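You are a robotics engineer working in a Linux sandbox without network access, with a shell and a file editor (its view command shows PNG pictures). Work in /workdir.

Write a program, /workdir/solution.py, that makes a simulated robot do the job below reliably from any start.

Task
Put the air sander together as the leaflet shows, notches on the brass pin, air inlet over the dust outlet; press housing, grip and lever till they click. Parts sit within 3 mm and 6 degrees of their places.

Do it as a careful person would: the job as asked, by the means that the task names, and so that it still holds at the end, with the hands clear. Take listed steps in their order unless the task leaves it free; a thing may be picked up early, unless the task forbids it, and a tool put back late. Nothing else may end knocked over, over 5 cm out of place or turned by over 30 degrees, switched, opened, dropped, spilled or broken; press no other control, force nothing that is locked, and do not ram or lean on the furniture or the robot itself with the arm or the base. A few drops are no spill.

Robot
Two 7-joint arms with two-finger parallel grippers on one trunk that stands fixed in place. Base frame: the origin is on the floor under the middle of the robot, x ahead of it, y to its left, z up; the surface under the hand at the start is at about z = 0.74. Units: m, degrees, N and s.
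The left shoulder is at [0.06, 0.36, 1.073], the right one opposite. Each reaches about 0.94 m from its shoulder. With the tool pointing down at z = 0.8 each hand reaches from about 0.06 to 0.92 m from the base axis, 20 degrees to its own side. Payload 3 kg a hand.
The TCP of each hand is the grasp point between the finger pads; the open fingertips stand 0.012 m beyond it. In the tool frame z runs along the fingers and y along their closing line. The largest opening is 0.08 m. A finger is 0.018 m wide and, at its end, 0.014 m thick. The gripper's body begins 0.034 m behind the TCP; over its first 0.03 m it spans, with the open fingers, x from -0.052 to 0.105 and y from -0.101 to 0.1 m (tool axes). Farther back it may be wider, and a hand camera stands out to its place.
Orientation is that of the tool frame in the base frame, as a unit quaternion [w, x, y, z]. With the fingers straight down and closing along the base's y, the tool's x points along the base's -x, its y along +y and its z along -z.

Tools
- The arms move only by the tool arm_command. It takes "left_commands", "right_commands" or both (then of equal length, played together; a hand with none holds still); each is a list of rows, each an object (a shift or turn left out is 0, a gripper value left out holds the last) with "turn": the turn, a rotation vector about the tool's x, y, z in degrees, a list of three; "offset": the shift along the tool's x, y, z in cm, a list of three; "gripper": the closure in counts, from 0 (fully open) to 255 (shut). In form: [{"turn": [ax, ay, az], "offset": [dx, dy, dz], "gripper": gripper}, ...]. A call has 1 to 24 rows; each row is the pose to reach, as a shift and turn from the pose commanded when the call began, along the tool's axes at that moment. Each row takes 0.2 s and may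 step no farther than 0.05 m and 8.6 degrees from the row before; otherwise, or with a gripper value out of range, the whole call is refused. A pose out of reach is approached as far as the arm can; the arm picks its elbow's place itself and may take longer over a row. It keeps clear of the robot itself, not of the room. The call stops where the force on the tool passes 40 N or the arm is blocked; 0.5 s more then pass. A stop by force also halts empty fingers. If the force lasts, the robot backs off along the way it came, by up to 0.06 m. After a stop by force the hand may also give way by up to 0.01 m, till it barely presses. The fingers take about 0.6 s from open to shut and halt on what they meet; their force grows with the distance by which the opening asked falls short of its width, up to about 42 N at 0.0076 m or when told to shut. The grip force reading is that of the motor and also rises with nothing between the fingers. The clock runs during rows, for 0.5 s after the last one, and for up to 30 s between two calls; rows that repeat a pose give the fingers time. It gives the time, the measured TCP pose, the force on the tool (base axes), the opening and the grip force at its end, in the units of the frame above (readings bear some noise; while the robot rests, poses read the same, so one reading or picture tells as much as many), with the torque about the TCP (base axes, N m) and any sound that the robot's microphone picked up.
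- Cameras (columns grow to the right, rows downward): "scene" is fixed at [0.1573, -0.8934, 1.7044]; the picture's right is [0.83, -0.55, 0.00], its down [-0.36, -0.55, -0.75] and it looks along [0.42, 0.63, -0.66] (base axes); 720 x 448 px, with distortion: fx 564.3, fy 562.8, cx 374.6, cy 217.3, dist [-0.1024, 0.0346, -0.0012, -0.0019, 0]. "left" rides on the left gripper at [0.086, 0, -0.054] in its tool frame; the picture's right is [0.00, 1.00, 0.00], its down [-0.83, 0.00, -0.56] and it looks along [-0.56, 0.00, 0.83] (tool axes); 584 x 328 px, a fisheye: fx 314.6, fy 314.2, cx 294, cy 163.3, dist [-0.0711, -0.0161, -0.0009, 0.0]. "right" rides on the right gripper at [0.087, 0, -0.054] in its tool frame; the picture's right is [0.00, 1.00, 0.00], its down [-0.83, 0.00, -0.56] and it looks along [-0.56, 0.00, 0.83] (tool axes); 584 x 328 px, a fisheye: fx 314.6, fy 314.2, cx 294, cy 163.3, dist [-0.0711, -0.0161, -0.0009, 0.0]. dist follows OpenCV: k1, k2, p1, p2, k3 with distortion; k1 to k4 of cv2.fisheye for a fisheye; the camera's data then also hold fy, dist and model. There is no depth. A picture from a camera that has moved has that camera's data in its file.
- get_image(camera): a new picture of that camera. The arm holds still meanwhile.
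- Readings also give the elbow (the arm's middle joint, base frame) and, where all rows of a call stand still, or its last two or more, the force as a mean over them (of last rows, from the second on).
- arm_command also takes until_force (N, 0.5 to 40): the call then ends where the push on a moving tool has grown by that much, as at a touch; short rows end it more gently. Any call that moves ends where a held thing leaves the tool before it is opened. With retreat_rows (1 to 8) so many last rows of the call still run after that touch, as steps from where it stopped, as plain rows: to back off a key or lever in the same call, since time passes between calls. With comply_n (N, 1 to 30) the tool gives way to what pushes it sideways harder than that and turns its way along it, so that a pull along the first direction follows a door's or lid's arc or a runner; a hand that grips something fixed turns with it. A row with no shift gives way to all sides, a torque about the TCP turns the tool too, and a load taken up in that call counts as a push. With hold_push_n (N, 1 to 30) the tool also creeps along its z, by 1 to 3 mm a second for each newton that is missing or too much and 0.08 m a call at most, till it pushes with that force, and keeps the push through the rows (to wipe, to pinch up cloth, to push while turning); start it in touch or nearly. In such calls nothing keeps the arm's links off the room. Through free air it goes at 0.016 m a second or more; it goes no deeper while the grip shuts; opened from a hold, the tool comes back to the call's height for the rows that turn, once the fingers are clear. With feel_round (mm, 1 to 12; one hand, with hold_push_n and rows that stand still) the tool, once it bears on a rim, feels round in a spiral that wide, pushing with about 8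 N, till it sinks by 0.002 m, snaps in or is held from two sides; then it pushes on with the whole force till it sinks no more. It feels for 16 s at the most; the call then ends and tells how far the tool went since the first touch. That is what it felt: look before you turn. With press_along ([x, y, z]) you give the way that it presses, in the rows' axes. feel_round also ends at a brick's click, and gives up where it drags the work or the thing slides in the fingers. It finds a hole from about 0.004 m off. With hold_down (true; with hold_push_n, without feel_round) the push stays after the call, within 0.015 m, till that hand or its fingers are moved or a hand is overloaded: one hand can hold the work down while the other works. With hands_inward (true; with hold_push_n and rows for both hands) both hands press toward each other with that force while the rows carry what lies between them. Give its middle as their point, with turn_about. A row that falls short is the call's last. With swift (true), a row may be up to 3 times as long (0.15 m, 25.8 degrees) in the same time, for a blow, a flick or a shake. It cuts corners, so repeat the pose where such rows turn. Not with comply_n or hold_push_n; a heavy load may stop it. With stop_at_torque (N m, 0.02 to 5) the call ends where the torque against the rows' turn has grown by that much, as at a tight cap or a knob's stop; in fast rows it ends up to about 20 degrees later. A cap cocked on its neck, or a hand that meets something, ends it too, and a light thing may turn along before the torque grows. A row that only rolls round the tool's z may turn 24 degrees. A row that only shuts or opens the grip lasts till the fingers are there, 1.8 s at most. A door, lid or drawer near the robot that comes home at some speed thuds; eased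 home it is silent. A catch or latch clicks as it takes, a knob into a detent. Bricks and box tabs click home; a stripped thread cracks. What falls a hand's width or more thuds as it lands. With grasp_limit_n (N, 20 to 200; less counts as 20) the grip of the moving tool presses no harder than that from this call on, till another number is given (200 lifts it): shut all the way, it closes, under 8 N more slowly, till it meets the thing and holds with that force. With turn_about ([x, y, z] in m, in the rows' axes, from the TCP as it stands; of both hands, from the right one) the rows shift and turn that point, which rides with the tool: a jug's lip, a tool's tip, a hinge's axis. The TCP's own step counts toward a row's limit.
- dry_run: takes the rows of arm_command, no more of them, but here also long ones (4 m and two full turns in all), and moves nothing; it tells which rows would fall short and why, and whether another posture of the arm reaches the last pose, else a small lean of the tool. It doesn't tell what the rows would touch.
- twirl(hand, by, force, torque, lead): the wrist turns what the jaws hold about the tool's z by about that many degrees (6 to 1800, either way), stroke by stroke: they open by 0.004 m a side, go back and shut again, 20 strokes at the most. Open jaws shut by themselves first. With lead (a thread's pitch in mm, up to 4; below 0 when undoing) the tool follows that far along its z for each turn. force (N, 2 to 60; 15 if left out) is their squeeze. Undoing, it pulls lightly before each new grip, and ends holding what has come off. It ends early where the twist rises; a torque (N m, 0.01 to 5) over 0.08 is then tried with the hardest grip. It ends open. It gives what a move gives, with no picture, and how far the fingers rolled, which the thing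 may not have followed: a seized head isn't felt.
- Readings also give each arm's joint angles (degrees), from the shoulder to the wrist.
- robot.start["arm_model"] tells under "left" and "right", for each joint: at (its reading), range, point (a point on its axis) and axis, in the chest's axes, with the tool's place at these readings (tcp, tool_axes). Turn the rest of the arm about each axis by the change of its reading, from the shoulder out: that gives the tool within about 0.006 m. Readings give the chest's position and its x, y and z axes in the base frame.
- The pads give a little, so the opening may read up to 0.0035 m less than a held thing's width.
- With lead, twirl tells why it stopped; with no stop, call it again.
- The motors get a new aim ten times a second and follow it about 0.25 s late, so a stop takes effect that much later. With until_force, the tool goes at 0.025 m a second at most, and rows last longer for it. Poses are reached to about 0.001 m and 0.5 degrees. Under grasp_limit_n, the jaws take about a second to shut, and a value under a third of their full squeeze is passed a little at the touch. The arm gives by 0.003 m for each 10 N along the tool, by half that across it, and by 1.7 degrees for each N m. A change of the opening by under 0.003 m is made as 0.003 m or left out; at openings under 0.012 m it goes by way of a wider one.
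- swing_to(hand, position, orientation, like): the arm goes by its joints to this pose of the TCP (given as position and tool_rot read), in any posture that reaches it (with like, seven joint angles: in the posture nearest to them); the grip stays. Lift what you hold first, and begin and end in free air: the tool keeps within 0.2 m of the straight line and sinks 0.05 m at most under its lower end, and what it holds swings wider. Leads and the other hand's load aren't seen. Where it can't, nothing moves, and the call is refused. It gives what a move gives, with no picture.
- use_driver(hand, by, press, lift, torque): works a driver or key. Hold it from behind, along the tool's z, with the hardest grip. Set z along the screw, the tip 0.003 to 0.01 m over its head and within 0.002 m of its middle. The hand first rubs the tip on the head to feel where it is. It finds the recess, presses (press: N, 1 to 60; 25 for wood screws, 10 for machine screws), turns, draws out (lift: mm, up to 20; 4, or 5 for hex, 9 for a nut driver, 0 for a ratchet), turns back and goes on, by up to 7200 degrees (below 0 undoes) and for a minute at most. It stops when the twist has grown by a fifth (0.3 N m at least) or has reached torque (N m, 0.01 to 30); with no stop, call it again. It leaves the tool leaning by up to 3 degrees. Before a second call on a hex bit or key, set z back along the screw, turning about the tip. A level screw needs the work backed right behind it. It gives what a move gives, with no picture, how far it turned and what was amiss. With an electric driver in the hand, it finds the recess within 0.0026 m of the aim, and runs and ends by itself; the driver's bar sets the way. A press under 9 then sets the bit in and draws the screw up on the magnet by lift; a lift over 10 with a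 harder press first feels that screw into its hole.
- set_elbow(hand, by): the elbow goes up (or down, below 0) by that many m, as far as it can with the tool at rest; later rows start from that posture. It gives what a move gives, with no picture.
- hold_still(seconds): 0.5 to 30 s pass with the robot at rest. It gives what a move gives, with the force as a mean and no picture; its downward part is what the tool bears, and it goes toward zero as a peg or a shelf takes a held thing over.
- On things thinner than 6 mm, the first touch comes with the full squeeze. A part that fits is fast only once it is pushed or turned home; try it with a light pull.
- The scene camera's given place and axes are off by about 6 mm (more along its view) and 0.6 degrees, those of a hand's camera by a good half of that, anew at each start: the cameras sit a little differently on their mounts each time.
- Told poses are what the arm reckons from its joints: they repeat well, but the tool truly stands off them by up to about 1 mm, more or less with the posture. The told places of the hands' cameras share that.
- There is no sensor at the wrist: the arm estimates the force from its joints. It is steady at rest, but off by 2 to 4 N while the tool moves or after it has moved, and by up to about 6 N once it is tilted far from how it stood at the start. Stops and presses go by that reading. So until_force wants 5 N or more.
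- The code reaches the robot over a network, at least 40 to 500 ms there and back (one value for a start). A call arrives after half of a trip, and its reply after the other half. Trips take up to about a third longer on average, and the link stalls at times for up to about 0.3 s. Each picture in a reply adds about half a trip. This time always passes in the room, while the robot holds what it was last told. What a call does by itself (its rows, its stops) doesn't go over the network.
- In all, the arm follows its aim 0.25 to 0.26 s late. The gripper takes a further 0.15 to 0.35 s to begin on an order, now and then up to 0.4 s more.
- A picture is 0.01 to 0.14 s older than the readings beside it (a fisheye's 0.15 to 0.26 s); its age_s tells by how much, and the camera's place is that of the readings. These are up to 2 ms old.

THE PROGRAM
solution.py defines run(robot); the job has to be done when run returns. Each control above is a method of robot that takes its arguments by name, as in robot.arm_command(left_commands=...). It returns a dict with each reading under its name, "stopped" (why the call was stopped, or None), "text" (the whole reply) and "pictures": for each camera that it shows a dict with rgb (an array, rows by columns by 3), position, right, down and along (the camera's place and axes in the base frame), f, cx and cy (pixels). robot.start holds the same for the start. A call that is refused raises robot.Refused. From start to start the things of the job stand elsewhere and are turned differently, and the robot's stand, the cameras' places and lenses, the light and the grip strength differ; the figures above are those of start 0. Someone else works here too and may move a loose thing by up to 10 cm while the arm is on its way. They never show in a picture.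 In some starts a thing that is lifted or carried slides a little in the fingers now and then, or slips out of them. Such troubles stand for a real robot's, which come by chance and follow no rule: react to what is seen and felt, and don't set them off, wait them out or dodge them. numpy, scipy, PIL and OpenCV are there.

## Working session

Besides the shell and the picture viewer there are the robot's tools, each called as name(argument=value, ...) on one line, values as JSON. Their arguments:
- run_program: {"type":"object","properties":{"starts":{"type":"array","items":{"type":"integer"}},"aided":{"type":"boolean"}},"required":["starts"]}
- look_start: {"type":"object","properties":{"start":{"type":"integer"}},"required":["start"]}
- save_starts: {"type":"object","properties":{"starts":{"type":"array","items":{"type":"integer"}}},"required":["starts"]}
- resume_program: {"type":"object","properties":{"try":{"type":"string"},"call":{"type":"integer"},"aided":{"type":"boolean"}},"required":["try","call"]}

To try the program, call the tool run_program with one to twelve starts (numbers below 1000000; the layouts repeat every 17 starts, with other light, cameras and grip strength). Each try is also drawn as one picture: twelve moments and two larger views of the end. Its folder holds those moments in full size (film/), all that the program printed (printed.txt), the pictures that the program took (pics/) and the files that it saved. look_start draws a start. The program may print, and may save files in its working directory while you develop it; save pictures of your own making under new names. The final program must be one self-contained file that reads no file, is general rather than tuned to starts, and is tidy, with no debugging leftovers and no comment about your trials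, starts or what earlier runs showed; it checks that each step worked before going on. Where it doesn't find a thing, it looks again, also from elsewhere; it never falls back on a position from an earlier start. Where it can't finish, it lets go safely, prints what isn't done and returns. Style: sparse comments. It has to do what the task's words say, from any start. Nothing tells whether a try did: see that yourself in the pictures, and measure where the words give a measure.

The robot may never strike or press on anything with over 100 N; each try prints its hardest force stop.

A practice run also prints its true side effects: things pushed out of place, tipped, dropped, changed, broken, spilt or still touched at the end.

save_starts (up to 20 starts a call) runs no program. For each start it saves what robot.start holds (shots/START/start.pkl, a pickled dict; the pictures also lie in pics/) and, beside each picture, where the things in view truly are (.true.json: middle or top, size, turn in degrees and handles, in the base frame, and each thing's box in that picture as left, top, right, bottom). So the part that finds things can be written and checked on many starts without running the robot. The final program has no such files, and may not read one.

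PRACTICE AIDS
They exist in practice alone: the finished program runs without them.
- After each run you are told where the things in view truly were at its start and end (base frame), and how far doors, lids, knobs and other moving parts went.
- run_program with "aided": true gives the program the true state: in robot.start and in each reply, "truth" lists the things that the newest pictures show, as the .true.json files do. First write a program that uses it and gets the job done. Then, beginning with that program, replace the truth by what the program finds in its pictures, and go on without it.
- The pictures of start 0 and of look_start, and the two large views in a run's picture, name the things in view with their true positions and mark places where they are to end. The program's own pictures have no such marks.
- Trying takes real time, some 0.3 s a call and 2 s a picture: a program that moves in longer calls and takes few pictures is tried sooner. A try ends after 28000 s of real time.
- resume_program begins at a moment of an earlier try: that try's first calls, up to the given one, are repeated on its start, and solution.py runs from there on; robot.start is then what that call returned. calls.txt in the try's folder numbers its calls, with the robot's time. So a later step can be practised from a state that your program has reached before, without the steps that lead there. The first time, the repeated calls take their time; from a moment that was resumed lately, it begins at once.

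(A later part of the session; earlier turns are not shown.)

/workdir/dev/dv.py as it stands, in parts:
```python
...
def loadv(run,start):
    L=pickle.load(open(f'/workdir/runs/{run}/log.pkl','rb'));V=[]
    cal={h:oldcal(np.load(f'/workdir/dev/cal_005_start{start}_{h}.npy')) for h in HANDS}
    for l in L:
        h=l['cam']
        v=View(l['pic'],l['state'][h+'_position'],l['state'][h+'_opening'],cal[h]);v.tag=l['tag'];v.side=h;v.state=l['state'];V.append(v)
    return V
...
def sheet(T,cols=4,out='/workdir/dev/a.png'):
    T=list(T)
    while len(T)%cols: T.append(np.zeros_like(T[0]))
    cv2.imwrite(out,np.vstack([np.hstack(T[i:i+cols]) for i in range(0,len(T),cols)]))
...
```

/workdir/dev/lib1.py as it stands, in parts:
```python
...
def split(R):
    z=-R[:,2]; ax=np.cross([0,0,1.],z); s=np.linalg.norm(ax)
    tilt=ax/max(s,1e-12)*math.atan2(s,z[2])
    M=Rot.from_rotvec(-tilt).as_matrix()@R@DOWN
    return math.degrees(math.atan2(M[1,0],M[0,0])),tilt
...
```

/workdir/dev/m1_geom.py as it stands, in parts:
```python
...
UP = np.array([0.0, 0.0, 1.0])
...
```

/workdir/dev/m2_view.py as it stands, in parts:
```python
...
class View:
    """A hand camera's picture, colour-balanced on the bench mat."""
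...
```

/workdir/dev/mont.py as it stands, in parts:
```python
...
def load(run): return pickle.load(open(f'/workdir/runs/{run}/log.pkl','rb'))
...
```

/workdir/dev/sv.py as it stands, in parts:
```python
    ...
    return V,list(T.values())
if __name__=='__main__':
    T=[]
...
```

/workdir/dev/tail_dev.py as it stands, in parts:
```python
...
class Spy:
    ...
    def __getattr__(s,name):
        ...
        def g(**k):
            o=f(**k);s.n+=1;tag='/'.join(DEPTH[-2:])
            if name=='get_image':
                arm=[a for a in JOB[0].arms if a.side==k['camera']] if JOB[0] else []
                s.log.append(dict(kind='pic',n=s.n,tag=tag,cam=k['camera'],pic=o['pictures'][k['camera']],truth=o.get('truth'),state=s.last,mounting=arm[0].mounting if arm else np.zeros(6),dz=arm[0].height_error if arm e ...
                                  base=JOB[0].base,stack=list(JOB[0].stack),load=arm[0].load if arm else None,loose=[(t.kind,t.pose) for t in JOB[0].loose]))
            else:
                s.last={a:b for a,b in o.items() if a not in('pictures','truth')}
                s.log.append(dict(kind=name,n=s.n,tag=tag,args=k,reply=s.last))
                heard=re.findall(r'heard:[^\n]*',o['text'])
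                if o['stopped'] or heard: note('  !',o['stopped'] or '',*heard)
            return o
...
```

run_program(starts=[0,1,2,3], aided=true)

```text
start 0: the program ran to its end; ended at 436 s after 276 calls; force stops 0; side effects: none; picture: runs/013_start0/film.png
truly, at the start (base frame, m): sander base middle [0.656, -0.051, 0.788], turned -99.0 degrees; end plate middle [0.563, 0.099, 0.745], turned -100.0 degrees; end plate middle [0.541, 0.342, 0.745], turned 62.0 degrees; motor cylinder middle [0.654, 0.23, 0.753], turned -79.0 degrees; slotted rotor middle [0.746, 0.102, 0.753], turned -36.0 degrees; rotor vane middle [0.789, -0.114, 0.759], turned -89.0 degrees; rotor vane middle [0.79, -0.154, 0.759], turned -89.0 degrees; rotor vane middle [0.791, -0.194, 0.759], turned -89.0 degrees; rotor vane middle [0.792, -0.234, 0.759], turned -89.0 degrees; rotor vane middle [0.792, -0.274, 0.759], turned -89.0 degrees; ball bearing middle [0.737, 0.24, 0.744], turned 42.0 degrees; sander housing middle [0.502, -0.186, 0.774], turned 83.0 degrees; palm grip middle [0.802, 0.321, 0.749], turned 60.0 degrees; throttle lever middle [0.832, -0.37, 0.746], turned 162.0 degrees; lever rest middle [0.7, -0.285, 0.747], turned -90.0 degrees; vane stand middle [0.791, -0.194, 0.747], turned -89.0 degrees
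truly, at the end (base frame, m): sander base middle [0.656, -0.051, 0.788], turned -99.0 degrees; end plate middle [0.563, 0.099, 0.745], turned -100.0 degrees; end plate middle [0.658, -0.04, 0.785], turned -99.0 degrees; motor cylinder middle [0.657, -0.039, 0.803], turned -99.0 degrees; slotted rotor middle [0.657, -0.04, 0.803], turned -27.0 degrees; rotor vane middle [0.655, -0.051, 0.803], turned -99.0 degrees; rotor vane middle [0.67, -0.047, 0.803], turned -26.0 degrees; rotor vane middle [0.645, -0.042, 0.803], turned -172.0 degrees; rotor vane middle [0.788, -0.233, 0.759], turned -88.0 degrees; rotor vane middle [0.791, -0.273, 0.759], turned -88.0 degrees; sander housing middle [0.502, -0.186, 0.774], turned 83.0 degrees; throttle lever middle [0.832, -0.37, 0.746], turned 162.0 degrees; vane stand middle [0.788, -0.193, 0.748], turned -88.0 degrees; lever rest middle [0.7, -0.285, 0.747], turned -90.0 degrees; leaflet middle [0.947, -0.052, 0.873], turned -94.0 degrees; parts box middle [1.025, -0.58, 0.785], turned -94.0 degrees
Traceback (most recent call last):
  File "solution.py", line 1449, in run
    try: _run(spy)
         ~~~~^^^^^
  File "solution.py", line 1366, in run
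    Job(robot).work()
    ~~~~~~~~~~~~~~~^^
  File "solution.py", line 1415, in g
    try: r=f(*a,**k)
           ~^^^^^^^^
  File "solution.py", line 1360, in work
    self.assemble(step)
    ~~~~~~~~~~~~~^^^^^^
  File "solution.py", line 1415, in g
    try: r=f(*a,**k)
           ~^^^^^^^^
  File "solution.py", line 1342, in assemble
    self.pick(thing, grip)
    ~~~~~~~~~^^^^^^^^^^^^^
  File "solution.py", line 1415, in g
    try: r=f(*a,**k)
           ~^^^^^^^^
  File "solution.py", line 1194, in pick
    raise Trouble(f'the {thing.kind} has moved')
<run_path>.Trouble: the vane has moved
calls 276 clock 436.0 troubles ["('the vane has moved')"]

start 1: the program ran to its end; ended at 334 s after 205 calls; force stops 0; side effects: as rotor is still touched; picture: runs/013_start1/film.png
truly, at the start (base frame, m): sander base middle [0.404, 0.088, 0.788], turned 85.0 degrees; end plate middle [0.752, 0.33, 0.745], turned 152.0 degrees; end plate middle [0.583, 0.157, 0.745], turned -105.0 degrees; motor cylinder middle [0.482, 0.285, 0.753], turned 42.0 degrees; slotted rotor middle [0.725, 0.231, 0.753], turned -118.0 degrees; rotor vane middle [0.671, -0.01, 0.759], turned -85.0 degrees; rotor vane middle [0.674, -0.05, 0.759], turned -85.0 degrees; rotor vane middle [0.677, -0.09, 0.759], turned -85.0 degrees; rotor vane middle [0.681, -0.13, 0.759], turned -85.0 degrees; rotor vane middle [0.684, -0.17, 0.759], turned -85.0 degrees; ball bearing middle [0.408, 0.255, 0.744], turned -19.0 degrees; sander housing middle [0.424, -0.199, 0.774], turned -107.0 degrees; palm grip middle [0.61, 0.336, 0.749], turned 19.0 degrees; throttle lever middle [0.652, -0.332, 0.746], turned 0.0 degrees; lever rest middle [0.6, -0.235, 0.747], turned -90.0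 degrees; vane stand middle [0.677, -0.09, 0.747], turned -85.0 degrees
truly, at the end (base frame, m): sander base middle [0.404, 0.088, 0.788], turned 84.0 degrees; end plate middle [0.752, 0.33, 0.745], turned 152.0 degrees; end plate middle [0.403, 0.076, 0.785], turned 82.0 degrees; motor cylinder middle [0.482, 0.285, 0.753], turned 42.0 degrees; slotted rotor middle [0.406, 0.075, 0.853], turned -131.0 degrees; rotor vane middle [0.671, -0.01, 0.759], turned -85.0 degrees; rotor vane middle [0.674, -0.05, 0.759], turned -85.0 degrees; rotor vane middle [0.677, -0.09, 0.759], turned -85.0 degrees; rotor vane middle [0.681, -0.13, 0.759], turned -85.0 degrees; rotor vane middle [0.684, -0.17, 0.759], turned -85.0 degrees; ball bearing middle [0.408, 0.255, 0.744], turned -19.0 degrees; sander housing middle [0.424, -0.199, 0.774], turned -107.0 degrees; palm grip middle [0.61, 0.336, 0.749], turned 19.0 degrees; throttle lever middle [0.652, -0.332, 0.746], turned 0.0 degrees; vane stand middle [0.677, -0.09, 0.747], turned -85.0 degrees; lever rest middle [0.6, -0.235, 0.747], turned -90.0 degrees
Traceback (most recent call last):
  File "solution.py", line 1449, in run
    try: _run(spy)
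         ~~~~^^^^^
  File "solution.py", line 1366, in run
    Job(robot).work()
    ~~~~~~~~~~~~~~~^^
  File "solution.py", line 1415, in g
    try: r=f(*a,**k)
           ~^^^^^^^^
  File "solution.py", line 1360, in work
    self.assemble(step)
    ~~~~~~~~~~~~~^^^^^^
  File "solution.py", line 1415, in g
    try: r=f(*a,**k)
           ~^^^^^^^^
  File "solution.py", line 1343, in assemble
    self.insert(grip.arm, step, grip.twirl)
    ~~~~~~~~~~~^^^^^^^^^^^^^^^^^^^^^^^^^^^^
  File "solution.py", line 1415, in g
    try: r=f(*a,**k)
           ~^^^^^^^^
  File "solution.py", line 1304, in insert
    raise Trouble(f'the {step.name} does not go in')
<run_path>.Trouble: the rotor does not go in
calls 205 clock 333.7 troubles ["('the rotor does not go in')"]

start 2: the program ran to its end; ended at 51 s after 37 calls; force stops 0; side effects: none; picture: runs/013_start2/film.png
truly, at the start (base frame, m): sander base middle [0.495, -0.155, 0.788], turned -135.0 degrees; end plate middle [0.376, 0.228, 0.745], turned -152.0 degrees; end plate middle [0.626, 0.077, 0.745], turned -8.0 degrees; motor cylinder middle [0.392, 0.05, 0.753], turned -110.0 degrees; slotted rotor middle [0.592, -0.014, 0.753], turned 92.0 degrees; rotor vane middle [0.701, -0.225, 0.759], turned -92.0 degrees; rotor vane middle [0.699, -0.265, 0.759], turned -92.0 degrees; rotor vane middle [0.698, -0.305, 0.759], turned -92.0 degrees; rotor vane middle [0.697, -0.345, 0.759], turned -92.0 degrees; rotor vane middle [0.695, -0.385, 0.759], turned -92.0 degrees; ball bearing middle [0.519, 0.029, 0.744], turned 36.0 degrees; sander housing middle [0.426, -0.353, 0.774], turned 62.0 degrees; palm grip middle [0.731, 0.105, 0.749], turned 139.0 degrees; throttle lever middle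 [0.673, -0.125, 0.746], turned -157.0 degrees; lever rest middle [0.6, -0.385, 0.747], turned -90.0 degrees; vane stand middle [0.698, -0.305, 0.747], turned -92.0 degrees
truly, at the end (base frame, m): sander base middle [0.425, -0.118, 0.789], turned -135.0 degrees; end plate middle [0.376, 0.228, 0.745], turned -152.0 degrees; end plate middle [0.626, 0.077, 0.745], turned -8.0 degrees; motor cylinder middle [0.392, 0.05, 0.753], turned -110.0 degrees; slotted rotor middle [0.592, -0.014, 0.753], turned 92.0 degrees; rotor vane middle [0.701, -0.225, 0.759], turned -92.0 degrees; rotor vane middle [0.699, -0.265, 0.759], turned -92.0 degrees; rotor vane middle [0.698, -0.305, 0.759], turned -92.0 degrees; ball bearing middle [0.519, 0.029, 0.744], turned 36.0 degrees; sander housing middle [0.426, -0.353, 0.774], turned 62.0 degrees; palm grip middle [0.731, 0.105, 0.749], turned 139.0 degrees; throttle lever middle [0.673, -0.125, 0.746], turned -157.0 degrees; vane stand middle [0.698, -0.305, 0.747], turned -92.0 degrees; lever rest middle [0.6, -0.385, 0.747], turned -90.0 degrees; leaflet middle [0.86, -0.225, 0.873], turned -92.0 degrees
Traceback (most recent call last):
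  File "solution.py", line 1449, in run
    try: _run(spy)
         ~~~~^^^^^
  File "solution.py", line 1366, in run
    Job(robot).work()
    ~~~~~~~~~~~~~~~^^
  File "solution.py", line 1415, in g
    try: r=f(*a,**k)
           ~^^^^^^^^
  File "solution.py", line 1358, in work
    self.prepare()
    ~~~~~~~~~~~~^^
  File "solution.py", line 1415, in g
    try: r=f(*a,**k)
           ~^^^^^^^^
  File "solution.py", line 1354, in prepare
    self.calibrate(arm)
    ~~~~~~~~~~~~~~^^^^^
  File "solution.py", line 1415, in g
    try: r=f(*a,**k)
           ~^^^^^^^^
  File "solution.py", line 1063, in calibrate
    raise Trouble('the base is not where it was')
<run_path>.Trouble: the base is not where it was
calls 37 clock 50.4 troubles ["('the base is not where it was')"]

start 3: the program ran to its end; ended at 689 s after 424 calls; force stops 0; side effects: as plate0 is still touched; picture: runs/013_start3/film.png
truly, at the start (base frame, m): sander base middle [0.507, 0.096, 0.788], turned -49.0 degrees; end plate middle [0.799, 0.305, 0.745], turned -41.0 degrees; end plate middle [0.566, 0.25, 0.745], turned -25.0 degrees; motor cylinder middle [0.646, 0.044, 0.753], turned 97.0 degrees; slotted rotor middle [0.485, 0.319, 0.753], turned 104.0 degrees; rotor vane middle [0.751, -0.129, 0.759], turned -89.0 degrees; rotor vane middle [0.751, -0.169, 0.759], turned -89.0 degrees; rotor vane middle [0.751, -0.209, 0.759], turned -89.0 degrees; rotor vane middle [0.752, -0.249, 0.759], turned -89.0 degrees; rotor vane middle [0.752, -0.289, 0.759], turned -89.0 degrees; ball bearing middle [0.639, 0.131, 0.744], turned 48.0 degrees; sander housing middle [0.7, -0.041, 0.774], turned -4.0 degrees; palm grip middle [0.741, 0.211, 0.749], turned -156.0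 degrees; throttle lever middle [0.614, -0.205, 0.746], turned 101.0 degrees; lever rest middle [0.65, -0.285, 0.747], turned -90.0 degrees; vane stand middle [0.751, -0.209, 0.747], turned -89.0 degrees
truly, at the end (base frame, m): sander base middle [0.506, 0.097, 0.788], turned -49.0 degrees; end plate middle [0.5, 0.103, 0.845], turned -55.0 degrees; end plate middle [0.498, 0.106, 0.785], turned -48.0 degrees; motor cylinder middle [0.498, 0.105, 0.803], turned -51.0 degrees; slotted rotor middle [0.498, 0.106, 0.803], turned 97.0 degrees; rotor vane middle [0.509, 0.111, 0.803], turned -157.0 degrees; rotor vane middle [0.492, 0.095, 0.803], turned -121.0 degrees; rotor vane middle [0.497, 0.118, 0.803], turned -84.0 degrees; rotor vane middle [0.486, 0.108, 0.803], turned 169.0 degrees; ball bearing middle [0.639, 0.131, 0.744], turned 48.0 degrees; sander housing middle [0.7, -0.041, 0.774], turned -4.0 degrees; palm grip middle [0.741, 0.211, 0.749], turned -156.0 degrees; throttle lever middle [0.614, -0.205, 0.746], turned 101.0 degrees; vane stand middle [0.749, -0.209, 0.747], turned -89.0 degrees; lever rest middle [0.65, -0.285, 0.747], turned -90.0 degrees; leaflet middle [0.908, -0.074, 0.873], turned -85.0 degrees
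Traceback (most recent call last):
  File "solution.py", line 1449, in run
    try: _run(spy)
         ~~~~^^^^^
  File "solution.py", line 1366, in run
    Job(robot).work()
    ~~~~~~~~~~~~~~~^^
  File "solution.py", line 1415, in g
    try: r=f(*a,**k)
           ~^^^^^^^^
  File "solution.py", line 1360, in work
    self.assemble(step)
    ~~~~~~~~~~~~~^^^^^^
  File "solution.py", line 1415, in g
    try: r=f(*a,**k)
           ~^^^^^^^^
  File "solution.py", line 1343, in assemble
    self.insert(grip.arm, step, grip.twirl)
    ~~~~~~~~~~~^^^^^^^^^^^^^^^^^^^^^^^^^^^^
  File "solution.py", line 1415, in g
    try: r=f(*a,**k)
           ~^^^^^^^^
  File "solution.py", line 1304, in insert
    raise Trouble(f'the {step.name} does not go in')
<run_path>.Trouble: the upper end plate does not go in
calls 424 clock 689.4 troubles ["('the upper end plate does not go in')"]
```

```bash
cd /workdir/runs; cut -c1-190 013_start1/trace.txt
```

```text
   0 > work 
   0  > prepare 
   0   > survey 
  27   = survey  -> <6>
  27   > map_bench <6>
  27   > calibrate left
  33      fit bare_base_edges view33 d [0.22 -0.42 -2.02 | 0.0 -0.2 -0.2] 0.97
  36      fit bare_base_edges view36 d [0.98 0.69 -2.29 | -0.0 0.5 -0.3] 0.94
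  39      fit bare_base_edges view39 d [-0.92 0.40 -2.17 | -0.0 0.1 -0.5] 0.96
  42      fit bare_base_edges view42 d [0.46 -0.66 -0.23 | 0.0 -0.3 -0.3] 0.96
  45      fit bare_base_edges view45 d [-0.57 -0.18 -2.30 | 0.0 -0.5 -0.2] 0.97
  48      fit bare_base_edges view48 d [0.39 0.71 -3.28 | -0.0 -0.4 0.2] 0.99
  51      fit bare_base_edges view51 d [0.63 -0.49 -0.25 | -0.0 -0.2 0.2] 0.96
  54      fit bare_base_edges view54 d [0.90 -0.10 -2.12 | -0.0 -0.0 0.5] 0.95
  54   > calibrate right
  65      fit bare_base_edges view65 d [-1.24 -0.26 4.32 | -0.0 0.0 -0.3] 0.97
  68      fit bare_base_edges view68 d [-0.31 0.47 4.87 | 0.0 0.4 0.0] 0.96
  71      fit bare_base_edges view71 d [-0.94 0.82 4.69 | -0.0 0.3 -0.2] 0.95
  74      fit bare_base_edges view74 d [-1.82 1.12 1.20 | -0.0 0.3 -0.2] 0.96
  77      fit bare_base_edges view77 d [-1.02 0.23 4.66 | 0.0 -0.0 -0.3] 0.97
  80      fit bare_base_edges view80 d [0.85 -0.17 6.97 | 0.0 -0.2 -0.4] 0.97
  83      fit bare_base_edges view83 d [-0.66 -1.83 1.35 | 0.0 -0.2 -0.2] 0.93
  86      fit bare_base_edges view86 d [0.58 -1.03 4.87 | 0.0 -0.5 -0.0] 0.96
  86   > map_bench <6>
  86  > assemble lower end plate
  86   > inspect plate None
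  91    > update view91
  91       settle plate -> ([583.44 157.20 740.00 | -105.3 0.0 0.0] 0.99)
  91       notch view91 -> ([583.44 157.20 740.00 | -105.3 0.0 0.0] 0.64)
  91   = inspect  -> plate[583.44 157.20 740.00 | -105.3 0.0 0.0]
  91   = best_grip  -> Grip(left [0.00 0.00 15.50 | 140.0 0.0 0.0] 0)
  91   > pick plate[583.44 157.20 740.00 | -105.3 0.0 0.0] Grip(left [0.00 0.00 15.50 | 140.0 0.0 0.0] 0)
 102       settle plate -> ([582.57 157.18 740.00 | -105.2 0.0 0.0] 1.00)
 105    = lower 2.50 -> 0.50
 108    > check_hold left view108
 108       fit plate_edges view108 d [-0.00 0.15 0.13 | 0.1 0.1 0.1] 0.98
 108   > insert left lower end plate 0
 108    > aim_point left lower end plate 0
 114     > check_hold left view114
 114        fit plate_edges view114 d [2.32 -1.33 -0.13 | -0.9 0.1 0.0] 0.37
 114     > locate_base view114 (arr)
 114        fit base_edges view114 d [0.26 -0.05 0.00 | -0.1 0.0 0.0] 1.00
 114     = locate_base  -> True
 114    = aim_point  -> [403.57 76.93 780.00 | 84.7 0.0 0.0]
 118    = lower 1.50 -> 0.30
 118    > let_go left
 120   > check_seat left lower end plate
 121    > locate_base view121
 121       fit base_edges view121 d [-0.38 -0.01 0.00 | -0.5 0.0 0.0] 1.00
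 121    = locate_base  -> True
 121      fit plate_edges view121 d [0.17 0.05 -0.04 | 0.0 0.0 0.0] 0.52
 121  > assemble rotor
 121   > inspect rotor None
 127    > update view127
 127       settle rotor -> ([724.96 230.90 740.00 | 26.0 0.0 0.0] 1.00)
 127   = inspect  -> rotor[724.96 230.90 740.00 | 26.0 0.0 0.0]
 127   = best_grip  -> Grip(left [0.00 0.00 24.00 | -90.0 0.0 0.0] -72)
 127   > pick rotor[724.96 230.90 740.00 | 26.0 0.0 0.0] Grip(left [0.00 0.00 24.00 | -90.0 0.0 0.0] -72)
 131       settle rotor -> ([724.95 231.29 740.00 | 26.0 0.0 0.0] 0.99)
 135    = lower 2.50 -> -0.10
 138    > check_hold left view138
 138       fit rotor_edges view138 d [-0.01 0.24 -0.02 | -0.0 -0.0 -0.0] 0.74
 138   > insert left rotor -72
 138    > aim_point left rotor -72
 145     > check_hold left view145
 145        fit rotor_edges view145 d [-0.13 1.75 -0.27 | -0.4 -0.0 -0.1] 0.74
 145     > locate_base view145 (arr)
 145        fit base_edges view145 d [-0.49 -0.13 0.00 | -0.0 0.0 0.0] 1.00
 145     = locate_base  -> True
 145    = aim_point  -> [403.62 76.06 790.00 | 12.1 0.0 0.0]
 148       ! stopped in row 5 (left hand): the force on the tool changed by as much as was asked; the commanded pose now lies on the row's line, as far along as the tool got
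 148    = lower 1.50 -> 47.52
 152       ! stopped in row 5 (left hand): the force on the tool changed by as much as was asked; the commanded pose now lies on the row's line, as far along as the tool got
 152    = lower 1.50 -> 47.42
 156       ! stopped in row 5 (left hand): the force on the tool changed by as much as was asked; the commanded pose now lies on the row's line, as far along as the tool got
 156    = lower 1.50 -> 46.22
 160       ! stopped in row 5 (left hand): the force on the tool changed by as much as was asked; the commanded pose now lies on the row's line, as far along as the tool got
 160    = lower 1.50 -> 46.72
 164       ! stopped in row 5 (left hand): the force on the tool changed by as much as was asked; the commanded pose now lies on the row's line, as far along as the tool got
 164    = lower 1.50 -> 47.02
 168       ! stopped in row 6 (left hand): the force on the tool changed by as much as was asked; the commanded pose now lies on the row's line, as far along as the tool got
 168    = lower 1.50 -> 45.22
 174       ! stopped in row 6 (left hand): the force on the tool changed by as much as was asked; the commanded pose now lies on the row's line, as far along as the tool got
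 174    = lower 1.50 -> 46.22
 178       ! stopped in row 13 (left hand): the force on the tool changed by as much as was asked; the commanded pose now lies on the row's line, as far along as the tool got
 178    = lower 1.50 -> 35.82
 182       ! stopped in row 12 (left hand): the force on the tool changed by as much as was asked; the commanded pose now lies on the row's line, as far along as the tool got
 182    = lower 1.50 -> 35.92
 189       ! stopped in row 6 (left hand): the force on the tool changed by as much as was asked; the commanded pose now lies on the row's line, as far along as the tool got
 189    = lower 1.50 -> 45.52
 195       ! stopped in row 6 (left hand): the force on the tool changed by as much as was asked; the commanded pose now lies on the row's line, as far along as the tool got
 195    = lower 1.50 -> 45.92
 201       ! stopped in row 6 (left hand): the force on the tool changed by as much as was asked; the commanded pose now lies on the row's line, as far along as the tool got
 201    = lower 1.50 -> 45.62
 204       ! stopped in row 5 (left hand): the force on the tool changed by as much as was asked; the commanded pose now lies on the row's line, as far along as the tool got
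 204    = lower 1.50 -> 46.11
 205   X insert Trouble('the rotor does not go in')
 205  X assemble Trouble('the rotor does not go in')
 205 X work Trouble('the rotor does not go in')
```

```bash
cd /workdir/runs; cut -c1-170 013_start3/trace.txt | tail -n +20 | grep -v "> update\|> check_hold\|locate_base\|> let_go"
```

```text
  77      fit bare_base_edges view77 d [-0.18 0.12 1.87 | 0.0 -0.0 -0.1] 0.96
  80      fit bare_base_edges view80 d [-0.56 -0.18 2.38 | 0.0 -0.0 -0.0] 0.99
  83      fit bare_base_edges view83 d [0.43 1.07 0.75 | 0.0 0.2 0.1] 0.95
  86      fit bare_base_edges view86 d [-0.86 0.45 1.66 | -0.0 0.3 -0.0] 0.95
  86   > map_bench <6>
  86  > assemble lower end plate
  86   > inspect plate None
  90       settle plate -> ([564.48 251.05 740.00 | -25.5 0.0 0.0] 1.00)
  90       notch view90 -> ([564.48 251.05 740.00 | -25.5 0.0 0.0] 0.59)
  90   = inspect  -> plate[564.48 251.05 740.00 | -25.5 0.0 0.0]
  90   = best_grip  -> Grip(left [0.00 0.00 15.50 | 0.0 0.0 0.0] 0)
  90   > pick plate[564.48 251.05 740.00 | -25.5 0.0 0.0] Grip(left [0.00 0.00 15.50 | 0.0 0.0 0.0] 0)
 101       settle plate -> ([565.47 250.19 740.00 | -25.0 0.0 0.0] 0.95)
 104    = lower 2.50 -> 0.02
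 107       fit plate_edges view107 d [-0.20 0.00 0.16 | 0.1 -0.1 0.0] 1.00
 107   > insert left lower end plate 0
 107    > aim_point left lower end plate 0
 112        fit plate_edges view112 d [-0.07 -0.03 0.10 | -0.5 -0.1 0.0] 0.93
 112        fit base_edges view112 d [1.11 0.26 0.00 | 0.1 0.0 0.0] 0.99
 112    = aim_point  -> [498.91 104.63 780.00 | -49.1 0.0 0.0]
 118    = lower 1.50 -> 0.36
 120   > check_seat left lower end plate
 121       fit base_edges view121 d [0.08 -0.10 0.00 | 0.0 0.0 0.0] 0.98
 121      fit plate_edges view121 d [-0.02 0.11 0.58 | 0.3 0.0 0.0] 0.53
 121  > assemble rotor
 121   > inspect rotor None
 126       settle rotor -> ([485.12 319.26 740.00 | 31.9 0.0 0.0] 1.00)
 126   = inspect  -> rotor[485.12 319.26 740.00 | 31.9 0.0 0.0]
 126   = best_grip  -> Grip(left [0.00 0.00 24.00 | -90.0 0.0 0.0] 72)
 126   > pick rotor[485.12 319.26 740.00 | 31.9 0.0 0.0] Grip(left [0.00 0.00 24.00 | -90.0 0.0 0.0] 72)
 130       settle rotor -> ([485.10 319.09 740.00 | 31.8 0.0 0.0] 0.99)
 133    = lower 2.50 -> 0.12
 136       fit rotor_edges view136 d [-0.14 0.06 0.02 | -0.6 -0.0 -0.1] 0.66
 136   > insert left rotor 72
 136    > aim_point left rotor 72
 142        fit rotor_edges view142 d [0.03 0.02 0.03 | -0.1 0.0 -0.0] 0.66
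 142        fit base_edges view142 d [-0.02 -0.15 0.00 | 0.0 0.0 0.0] 1.00
 142    = aim_point  -> [498.77 104.41 790.00 | 22.9 0.0 0.0]
 146       ! stopped in row 11 (left hand): the force on the tool changed by as much as was asked; the commanded pose now lies on the row's line, as far along as the tool
 146    = lower 1.50 -> 1.15
 148   > check_seat left rotor
 149       fit base_edges view149 d [0.02 0.41 0.00 | -0.0 0.0 0.0] 1.00
 149      fit rotor_edges view149 d [0.06 0.14 0.29 | -0.0 0.0 0.0] 0.98
 149  > assemble cylinder
 149   > inspect cylinder None
 153       settle cylinder -> ([645.93 43.53 740.00 | 98.2 0.0 0.0] 0.89)
 153       notch view153 -> ([645.93 43.53 740.00 | 98.2 0.0 0.0] 1.04)
 153   = inspect  -> cylinder[645.93 43.53 740.00 | 98.2 0.0 0.0]
 153   = best_grip  -> Grip(left [0.00 0.00 24.00 | -170.0 0.0 0.0] 0)
 153   > pick cylinder[645.93 43.53 740.00 | 98.2 0.0 0.0] Grip(left [0.00 0.00 24.00 | -170.0 0.0 0.0] 0)
 157       settle cylinder -> ([646.02 43.69 740.00 | 98.5 0.0 0.0] 0.79)
 160    = lower 2.50 -> 0.72
 163       fit cylinder_edges view163 d [-1.11 -0.31 0.04 | -0.2 -0.0 -0.0] 0.67
 163   > insert left cylinder 0
 163    > aim_point left cylinder 0
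 168        fit cylinder_edges view168 d [-0.05 0.00 -0.03 | -0.2 -0.0 0.0] 0.63
 168        fit base_edges view168 d [-0.13 -0.06 0.00 | -0.1 0.0 0.0] 1.00
 168    = aim_point  -> [498.83 104.88 790.00 | -49.2 0.0 0.0]
 172    = lower 1.50 -> 0.51
 174   > check_seat left cylinder
 175       fit base_edges view175 d [-0.06 -0.24 0.00 | 0.0 0.0 0.0] 1.00
 175      fit cylinder_edges view175 d [0.21 0.14 -0.53 | -0.0 0.0 0.0] 0.86
 175  > assemble vane 1
 175   > inspect vane None
 185       settle vane -> ([749.10 -128.35 746.30 | 90.1 0.0 0.0] 1.00)
 185   = inspect  -> vane[749.10 -128.35 746.30 | 90.1 0.0 0.0]
 185   = best_grip  -> Grip(right [-3.00 3.69 30.74 | 0.0 0.0 -8.0] 180)
 185   > pick vane[749.10 -128.35 746.30 | 90.1 0.0 0.0] Grip(right [-3.00 3.69 30.74 | 0.0 0.0 -8.0] 180)
 189       settle vane -> ([749.56 -129.44 746.30 | 90.1 0.0 0.0] 0.92)
 193    = lower 2.50 -> 0.19
 196       fit vane_edges view196 d [0.01 0.38 0.01 | 0.0 0.0 0.0] 0.81
 196   > insert right vane 1 180
 196    > aim_point right vane 1 180
 202        fit vane_edges view202 d [0.01 0.00 0.01 | 0.0 0.0 0.0] 0.81
 202        fit base_edges view202 d [-0.74 -0.13 0.00 | -0.2 0.0 0.0] 1.00
 202     > refit rotor view202 (arr)
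 202        fit rotor_edges view202 d [0.76 -0.10 0.00 | 0.5 0.0 0.0] 1.00
 202     = refit  -> [0.76 -0.10 50.00 | 0.5 0.0 0.0]
 202    = aim_point  -> [506.74 95.12 790.00 | 131.2 0.0 0.0]
 209    = lower 1.00 -> 0.39
 211   > check_seat right vane 1
 212       fit base_edges view212 d [-0.32 0.12 0.00 | 0.0 0.0 0.0] 1.00
 212  > assemble vane 2
 212   > inspect vane None
 218       settle vane -> ([748.53 -168.38 746.30 | 90.8 0.0 0.0] 0.93)
 218   = inspect  -> vane[748.53 -168.38 746.30 | 90.8 0.0 0.0]
 218   = best_grip  -> Grip(right [3.00 5.06 30.51 | 0.0 0.0 -11.0] 0)
 218   > pick vane[748.53 -168.38 746.30 | 90.8 0.0 0.0] Grip(right [3.00 5.06 30.51 | 0.0 0.0 -11.0] 0)
 222       settle vane -> ([749.14 -169.20 746.30 | 90.7 0.0 0.0] 0.97)
 225    = lower 2.50 -> 0.15
 228       fit vane_edges view228 d [0.01 0.36 0.02 | 0.0 0.0 0.0] 1.00
 228   > insert right vane 2 0
 228    > aim_point right vane 2 0
 235        fit vane_edges view235 d [0.02 0.05 0.01 | 0.0 0.0 0.0] 1.00
 235        fit base_edges view235 d [-0.07 -0.04 0.00 | 0.1 0.0 0.0] 1.00
 235     > refit rotor view235 (arr)
 235        fit rotor_edges view235 d [-1.06 0.27 0.00 | 0.0 0.0 0.0] 1.00
 235     = refit  -> [-0.30 0.16 50.00 | 0.5 0.0 0.0]
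 235    = aim_point  -> [509.27 110.68 790.00 | 23.3 0.0 0.0]
 243    = lower 1.00 -> 0.34
 245   > check_seat right vane 2
 246       fit base_edges view246 d [0.14 -0.17 0.00 | -0.0 0.0 0.0] 1.00
 246  > assemble vane 3
 246   > inspect vane None
 252       settle vane -> ([748.45 -208.04 746.30 | 90.8 0.0 0.0] 0.88)
 252   = inspect  -> vane[748.45 -208.04 746.30 | 90.8 0.0 0.0]
 252   = best_grip  -> Grip(right [-3.00 3.69 30.74 | 0.0 0.0 -8.0] 180)
 252   > pick vane[748.45 -208.04 746.30 | 90.8 0.0 0.0] Grip(right [-3.00 3.69 30.74 | 0.0 0.0 -8.0] 180)
 256       settle vane -> ([749.38 -208.88 746.30 | 90.7 0.0 0.0] 0.95)
 259    = lower 2.50 -> 0.28
 262       fit vane_edges view262 d [0.01 0.14 0.02 | 0.0 0.0 0.0] 0.89
 262   > insert right vane 3 180
 262    > aim_point right vane 3 180
 269        fit vane_edges view269 d [0.01 0.22 0.01 | 0.0 0.0 0.0] 0.81
 269        fit base_edges view269 d [-0.10 -0.09 0.00 | 0.0 0.0 0.0] 1.00
 269     > refit rotor view269 (arr)
 269        fit rotor_edges view269 d [0.12 -0.07 0.00 | 0.1 0.0 0.0] 1.00
 269     = refit  -> [-0.18 0.09 50.00 | 0.6 0.0 0.0]
 269    = aim_point  -> [491.41 94.77 790.00 | 59.3 0.0 0.0]
 272    = lower 1.00 -> -0.09
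 274   > check_seat right vane 3
 275       fit base_edges view275 d [-0.01 0.27 0.00 | -0.0 0.0 0.0] 1.00
 275  > assemble vane 4
 275   > inspect vane None
 281       settle vane -> ([748.72 -248.19 746.30 | 90.8 0.0 0.0] 0.88)
 281   = inspect  -> vane[748.72 -248.19 746.30 | 90.8 0.0 0.0]
 281   = best_grip  -> Grip(right [3.00 3.69 30.74 | 0.0 0.0 -8.0] 0)
 281   > pick vane[748.72 -248.19 746.30 | 90.8 0.0 0.0] Grip(right [3.00 3.69 30.74 | 0.0 0.0 -8.0] 0)
 285       settle vane -> ([749.57 -249.20 746.30 | 90.8 0.0 0.0] 0.92)
 288    = lower 2.50 -> -0.37
 291       fit vane_edges view291 d [0.02 0.27 0.02 | 0.0 0.0 0.0] 0.71
 291   > insert right vane 4 0
 291    > aim_point right vane 4 0
 298        fit vane_edges view298 d [0.02 0.14 0.01 | 0.0 0.0 0.0] 0.86
 298        fit base_edges view298 d [0.06 0.08 0.00 | -0.0 0.0 0.0] 1.00
 298     > refit rotor view298 (arr)
 298        fit rotor_edges view298 d [0.14 -0.04 0.00 | 0.1 0.0 0.0] 1.00
 298     = refit  -> [-0.04 0.05 50.00 | 0.7 0.0 0.0]
 298    = aim_point  -> [496.94 117.84 790.00 | 95.4 0.0 0.0]
 301       ! stopped in row 7 (right hand): the force on the tool changed by as much as was asked; the commanded pose now lies on the row's line, as far along as the tool
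 301    = lower 1.00 -> 7.06
 304    = lower 1.00 -> 0.16
 306   > check_seat right vane 4
 307       fit base_edges view307 d [0.09 -0.13 0.00 | 0.0 0.0 0.0] 1.00
 307  > assemble vane 5
 307   > inspect vane None
 313       settle vane -> ([749.18 -288.21 746.30 | 90.8 0.0 0.0] 0.90)
 313   = inspect  -> vane[749.18 -288.21 746.30 | 90.8 0.0 0.0]
 313   = best_grip  -> Grip(right [-3.00 1.85 30.94 | 0.0 0.0 -4.0] 180)
 313   > pick vane[749.18 -288.21 746.30 | 90.8 0.0 0.0] Grip(right [-3.00 1.85 30.94 | 0.0 0.0 -4.0] 180)
 317       settle vane -> ([749.77 -288.62 746.30 | 90.9 0.0 0.0] 0.85)
 320    = lower 2.50 -> -0.09
 323       fit vane_edges view323 d [0.02 0.22 0.02 | 0.0 0.0 0.0] 0.81
 323   > insert right vane 5 180
 323    > aim_point right vane 5 180
 330        fit vane_edges view330 d [0.02 0.13 0.02 | 0.0 0.0 0.0] 0.89
 330        fit base_edges view330 d [-0.01 -0.28 0.00 | 0.1 0.0 0.0] 0.99
 330     > refit rotor view330 (arr)
 330        fit rotor_edges view330 d [-0.37 0.36 0.00 | 0.2 0.0 0.0] 1.00
 330     = refit  -> [-0.42 0.41 50.00 | 0.9 0.0 0.0]
 330    = aim_point  -> [485.76 108.33 790.00 | -12.3 0.0 0.0]
 334    = lower 1.00 -> -0.11
 336   > check_seat right vane 5
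 337       fit base_edges view337 d [-0.22 0.01 0.00 | -0.0 0.0 0.0] 1.00
 337  > assemble upper end plate
 337   > inspect plate None
 347       settle plate -> ([798.95 305.22 740.00 | -40.8 0.0 0.0] 0.97)
 347       notch view347 -> ([798.95 305.22 740.00 | -40.8 0.0 0.0] 1.53)
 347   = inspect  -> plate[798.95 305.22 740.00 | -40.8 0.0 0.0]
 347   = best_grip  -> Grip(left [0.00 0.00 15.50 | -20.0 0.0 0.0] 0)
 347   > pick plate[798.95 305.22 740.00 | -40.8 0.0 0.0] Grip(left [0.00 0.00 15.50 | -20.0 0.0 0.0] 0)
 351       settle plate -> ([798.71 305.18 740.00 | -41.1 0.0 0.0] 1.00)
 354    = lower 2.50 -> 0.42
 357       fit plate_edges view357 d [0.18 -0.02 0.15 | -0.1 -0.1 -0.1] 0.96
 357   > insert left upper end plate 0
 357    > aim_point left upper end plate 0
 364        fit plate_edges view364 d [0.73 -0.28 -0.10 | 0.1 0.1 0.0] 0.41
 364        fit base_edges view364 d [1.30 0.42 0.00 | 0.1 0.0 0.0] 1.00
 364    = aim_point  -> [498.87 104.57 816.00 | -49.1 0.0 0.0]
 367       ! stopped in row 19 (left hand): the force on the tool changed by as much as was asked; the commanded pose now lies on the row's line, as far along as the tool
 367    = lower 1.00 -> 9.66
 373       ! stopped in row 8 (left hand): the force on the tool changed by as much as was asked; the commanded pose now lies on the row's line, as far along as the tool 
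 373    = lower 1.00 -> 19.16
 380       ! stopped in row 19 (left hand): the force on the tool changed by as much as was asked; the commanded pose now lies on the row's line, as far along as the tool
 380    = lower 1.00 -> 9.46
 384       ! stopped in row 20 (left hand): the force on the tool changed by as much as was asked; the commanded pose now lies on the row's line, as far along as the tool
 384    = lower 1.00 -> 8.96
 387       ! stopped in row 20 (left hand): the force on the tool changed by as much as was asked; the commanded pose now lies on the row's line, as far along as the tool
 387    = lower 1.00 -> 8.76
 392       ! stopped in row 18 (left hand): the force on the tool changed by as much as was asked; the commanded pose now lies on the row's line, as far along as the tool
 392    = lower 1.00 -> 9.96
 397       ! stopped in row 19 (left hand): the force on the tool changed by as much as was asked; the commanded pose now lies on the row's line, as far along as the tool
 397    = lower 1.00 -> 9.26
 401       ! stopped in row 19 (left hand): the force on the tool changed by as much as was asked; the commanded pose now lies on the row's line, as far along as the tool
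 401    = lower 1.00 -> 9.16
 406       ! stopped in row 20 (left hand): the force on the tool changed by as much as was asked; the commanded pose now lies on the row's line, as far along as the tool
 406    = lower 1.00 -> 9.16
 411       ! stopped in row 20 (left hand): the force on the tool changed by as much as was asked; the commanded pose now lies on the row's line, as far along as the tool
 411    = lower 1.00 -> 8.76
 416       ! stopped in row 9 (left hand): the force on the tool changed by as much as was asked; the commanded pose now lies on the row's line, as far along as the tool 
 416    = lower 1.00 -> 19.76
 419       ! stopped in row 7 (left hand): the force on the tool changed by as much as was asked; the commanded pose now lies on the row's line, as far along as the tool 
 419    = lower 1.00 -> 20.86
 423       ! stopped in row 7 (left hand): the force on the tool changed by as much as was asked; the commanded pose now lies on the row's line, as far along as the tool 
 423    = lower 1.00 -> 20.76
 424   X insert Trouble('the upper end plate does not go in')
 424  X assemble Trouble('the upper end plate does not go in')
 424 X work Trouble('the upper end plate does not go in')
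```

```bash
cd /workdir/dev; cat > pics.py <<'EOF'
import sys
from dv import *
def logviews(run,cals=None):
    L=pickle.load(open(f'/workdir/runs/{run}/log.pkl','rb'));V={}
    for l in L:
        if l['kind']=='pic':
            h=l['cam'];m=l.get('mounting',np.zeros(6)) if cals is None else cals[h]
            v=View(l['pic'],np.array(l['state'][h+'_position'])-l.get('dz',0)*UP,l['state'][h+'_opening'],m);v.tag=l['tag'];v.side=h;v.n=l['n'];v.truth=l.get('truth');v.run=run
            for k in('base','stack','load','loose'): setattr(v,k,l.get(k))
            V[l['n']]=v
    return V
def crop(v,z=2,size=(320,300),centre=None,g=.75):
    c=np.array(centre if centre is not None else (294,185.));W,H=size
    M=np.array([[-z,0,W/2+z*c[0]],[0,-z,H/2+z*c[1]]])
    im=cv2.warpAffine((255*(v.image.clip(0,255)/255)**g)[...,::-1].astype(np.uint8),M,(W,H),flags=cv2.INTER_CUBIC)
    cv2.putText(im,f'{v.run[4:]} {v.n} {v.tag}',(3,13),0,.42,(255,255,0),1);return im
def pick_views(specs):
    out=[]
    for spec in specs:
        run,sel=spec.split(':');V=logviews(run);sel=sel.split(',')
        out+=[v for n,v in V.items() if any((s.isdigit() and int(s)==n) or (not s.isdigit() and s in v.tag) for s in sel)]
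    return out
if __name__=='__main__':
    z=float(sys.argv[1]);cols=int(sys.argv[2]);vs=pick_views(sys.argv[3:])
    W=1600//cols
    sheet([crop(v,z,(W,min(int(W*.95),int(328*z))),(294,164 if W*.95>=328*z else 180)) for v in vs[:24]],cols)
EOF
python3 pics.py 1.7 4 013_start1:108,114,138,145 013_start3:357,364,163,168,337,307,196,202
```

```text
(no output)
```

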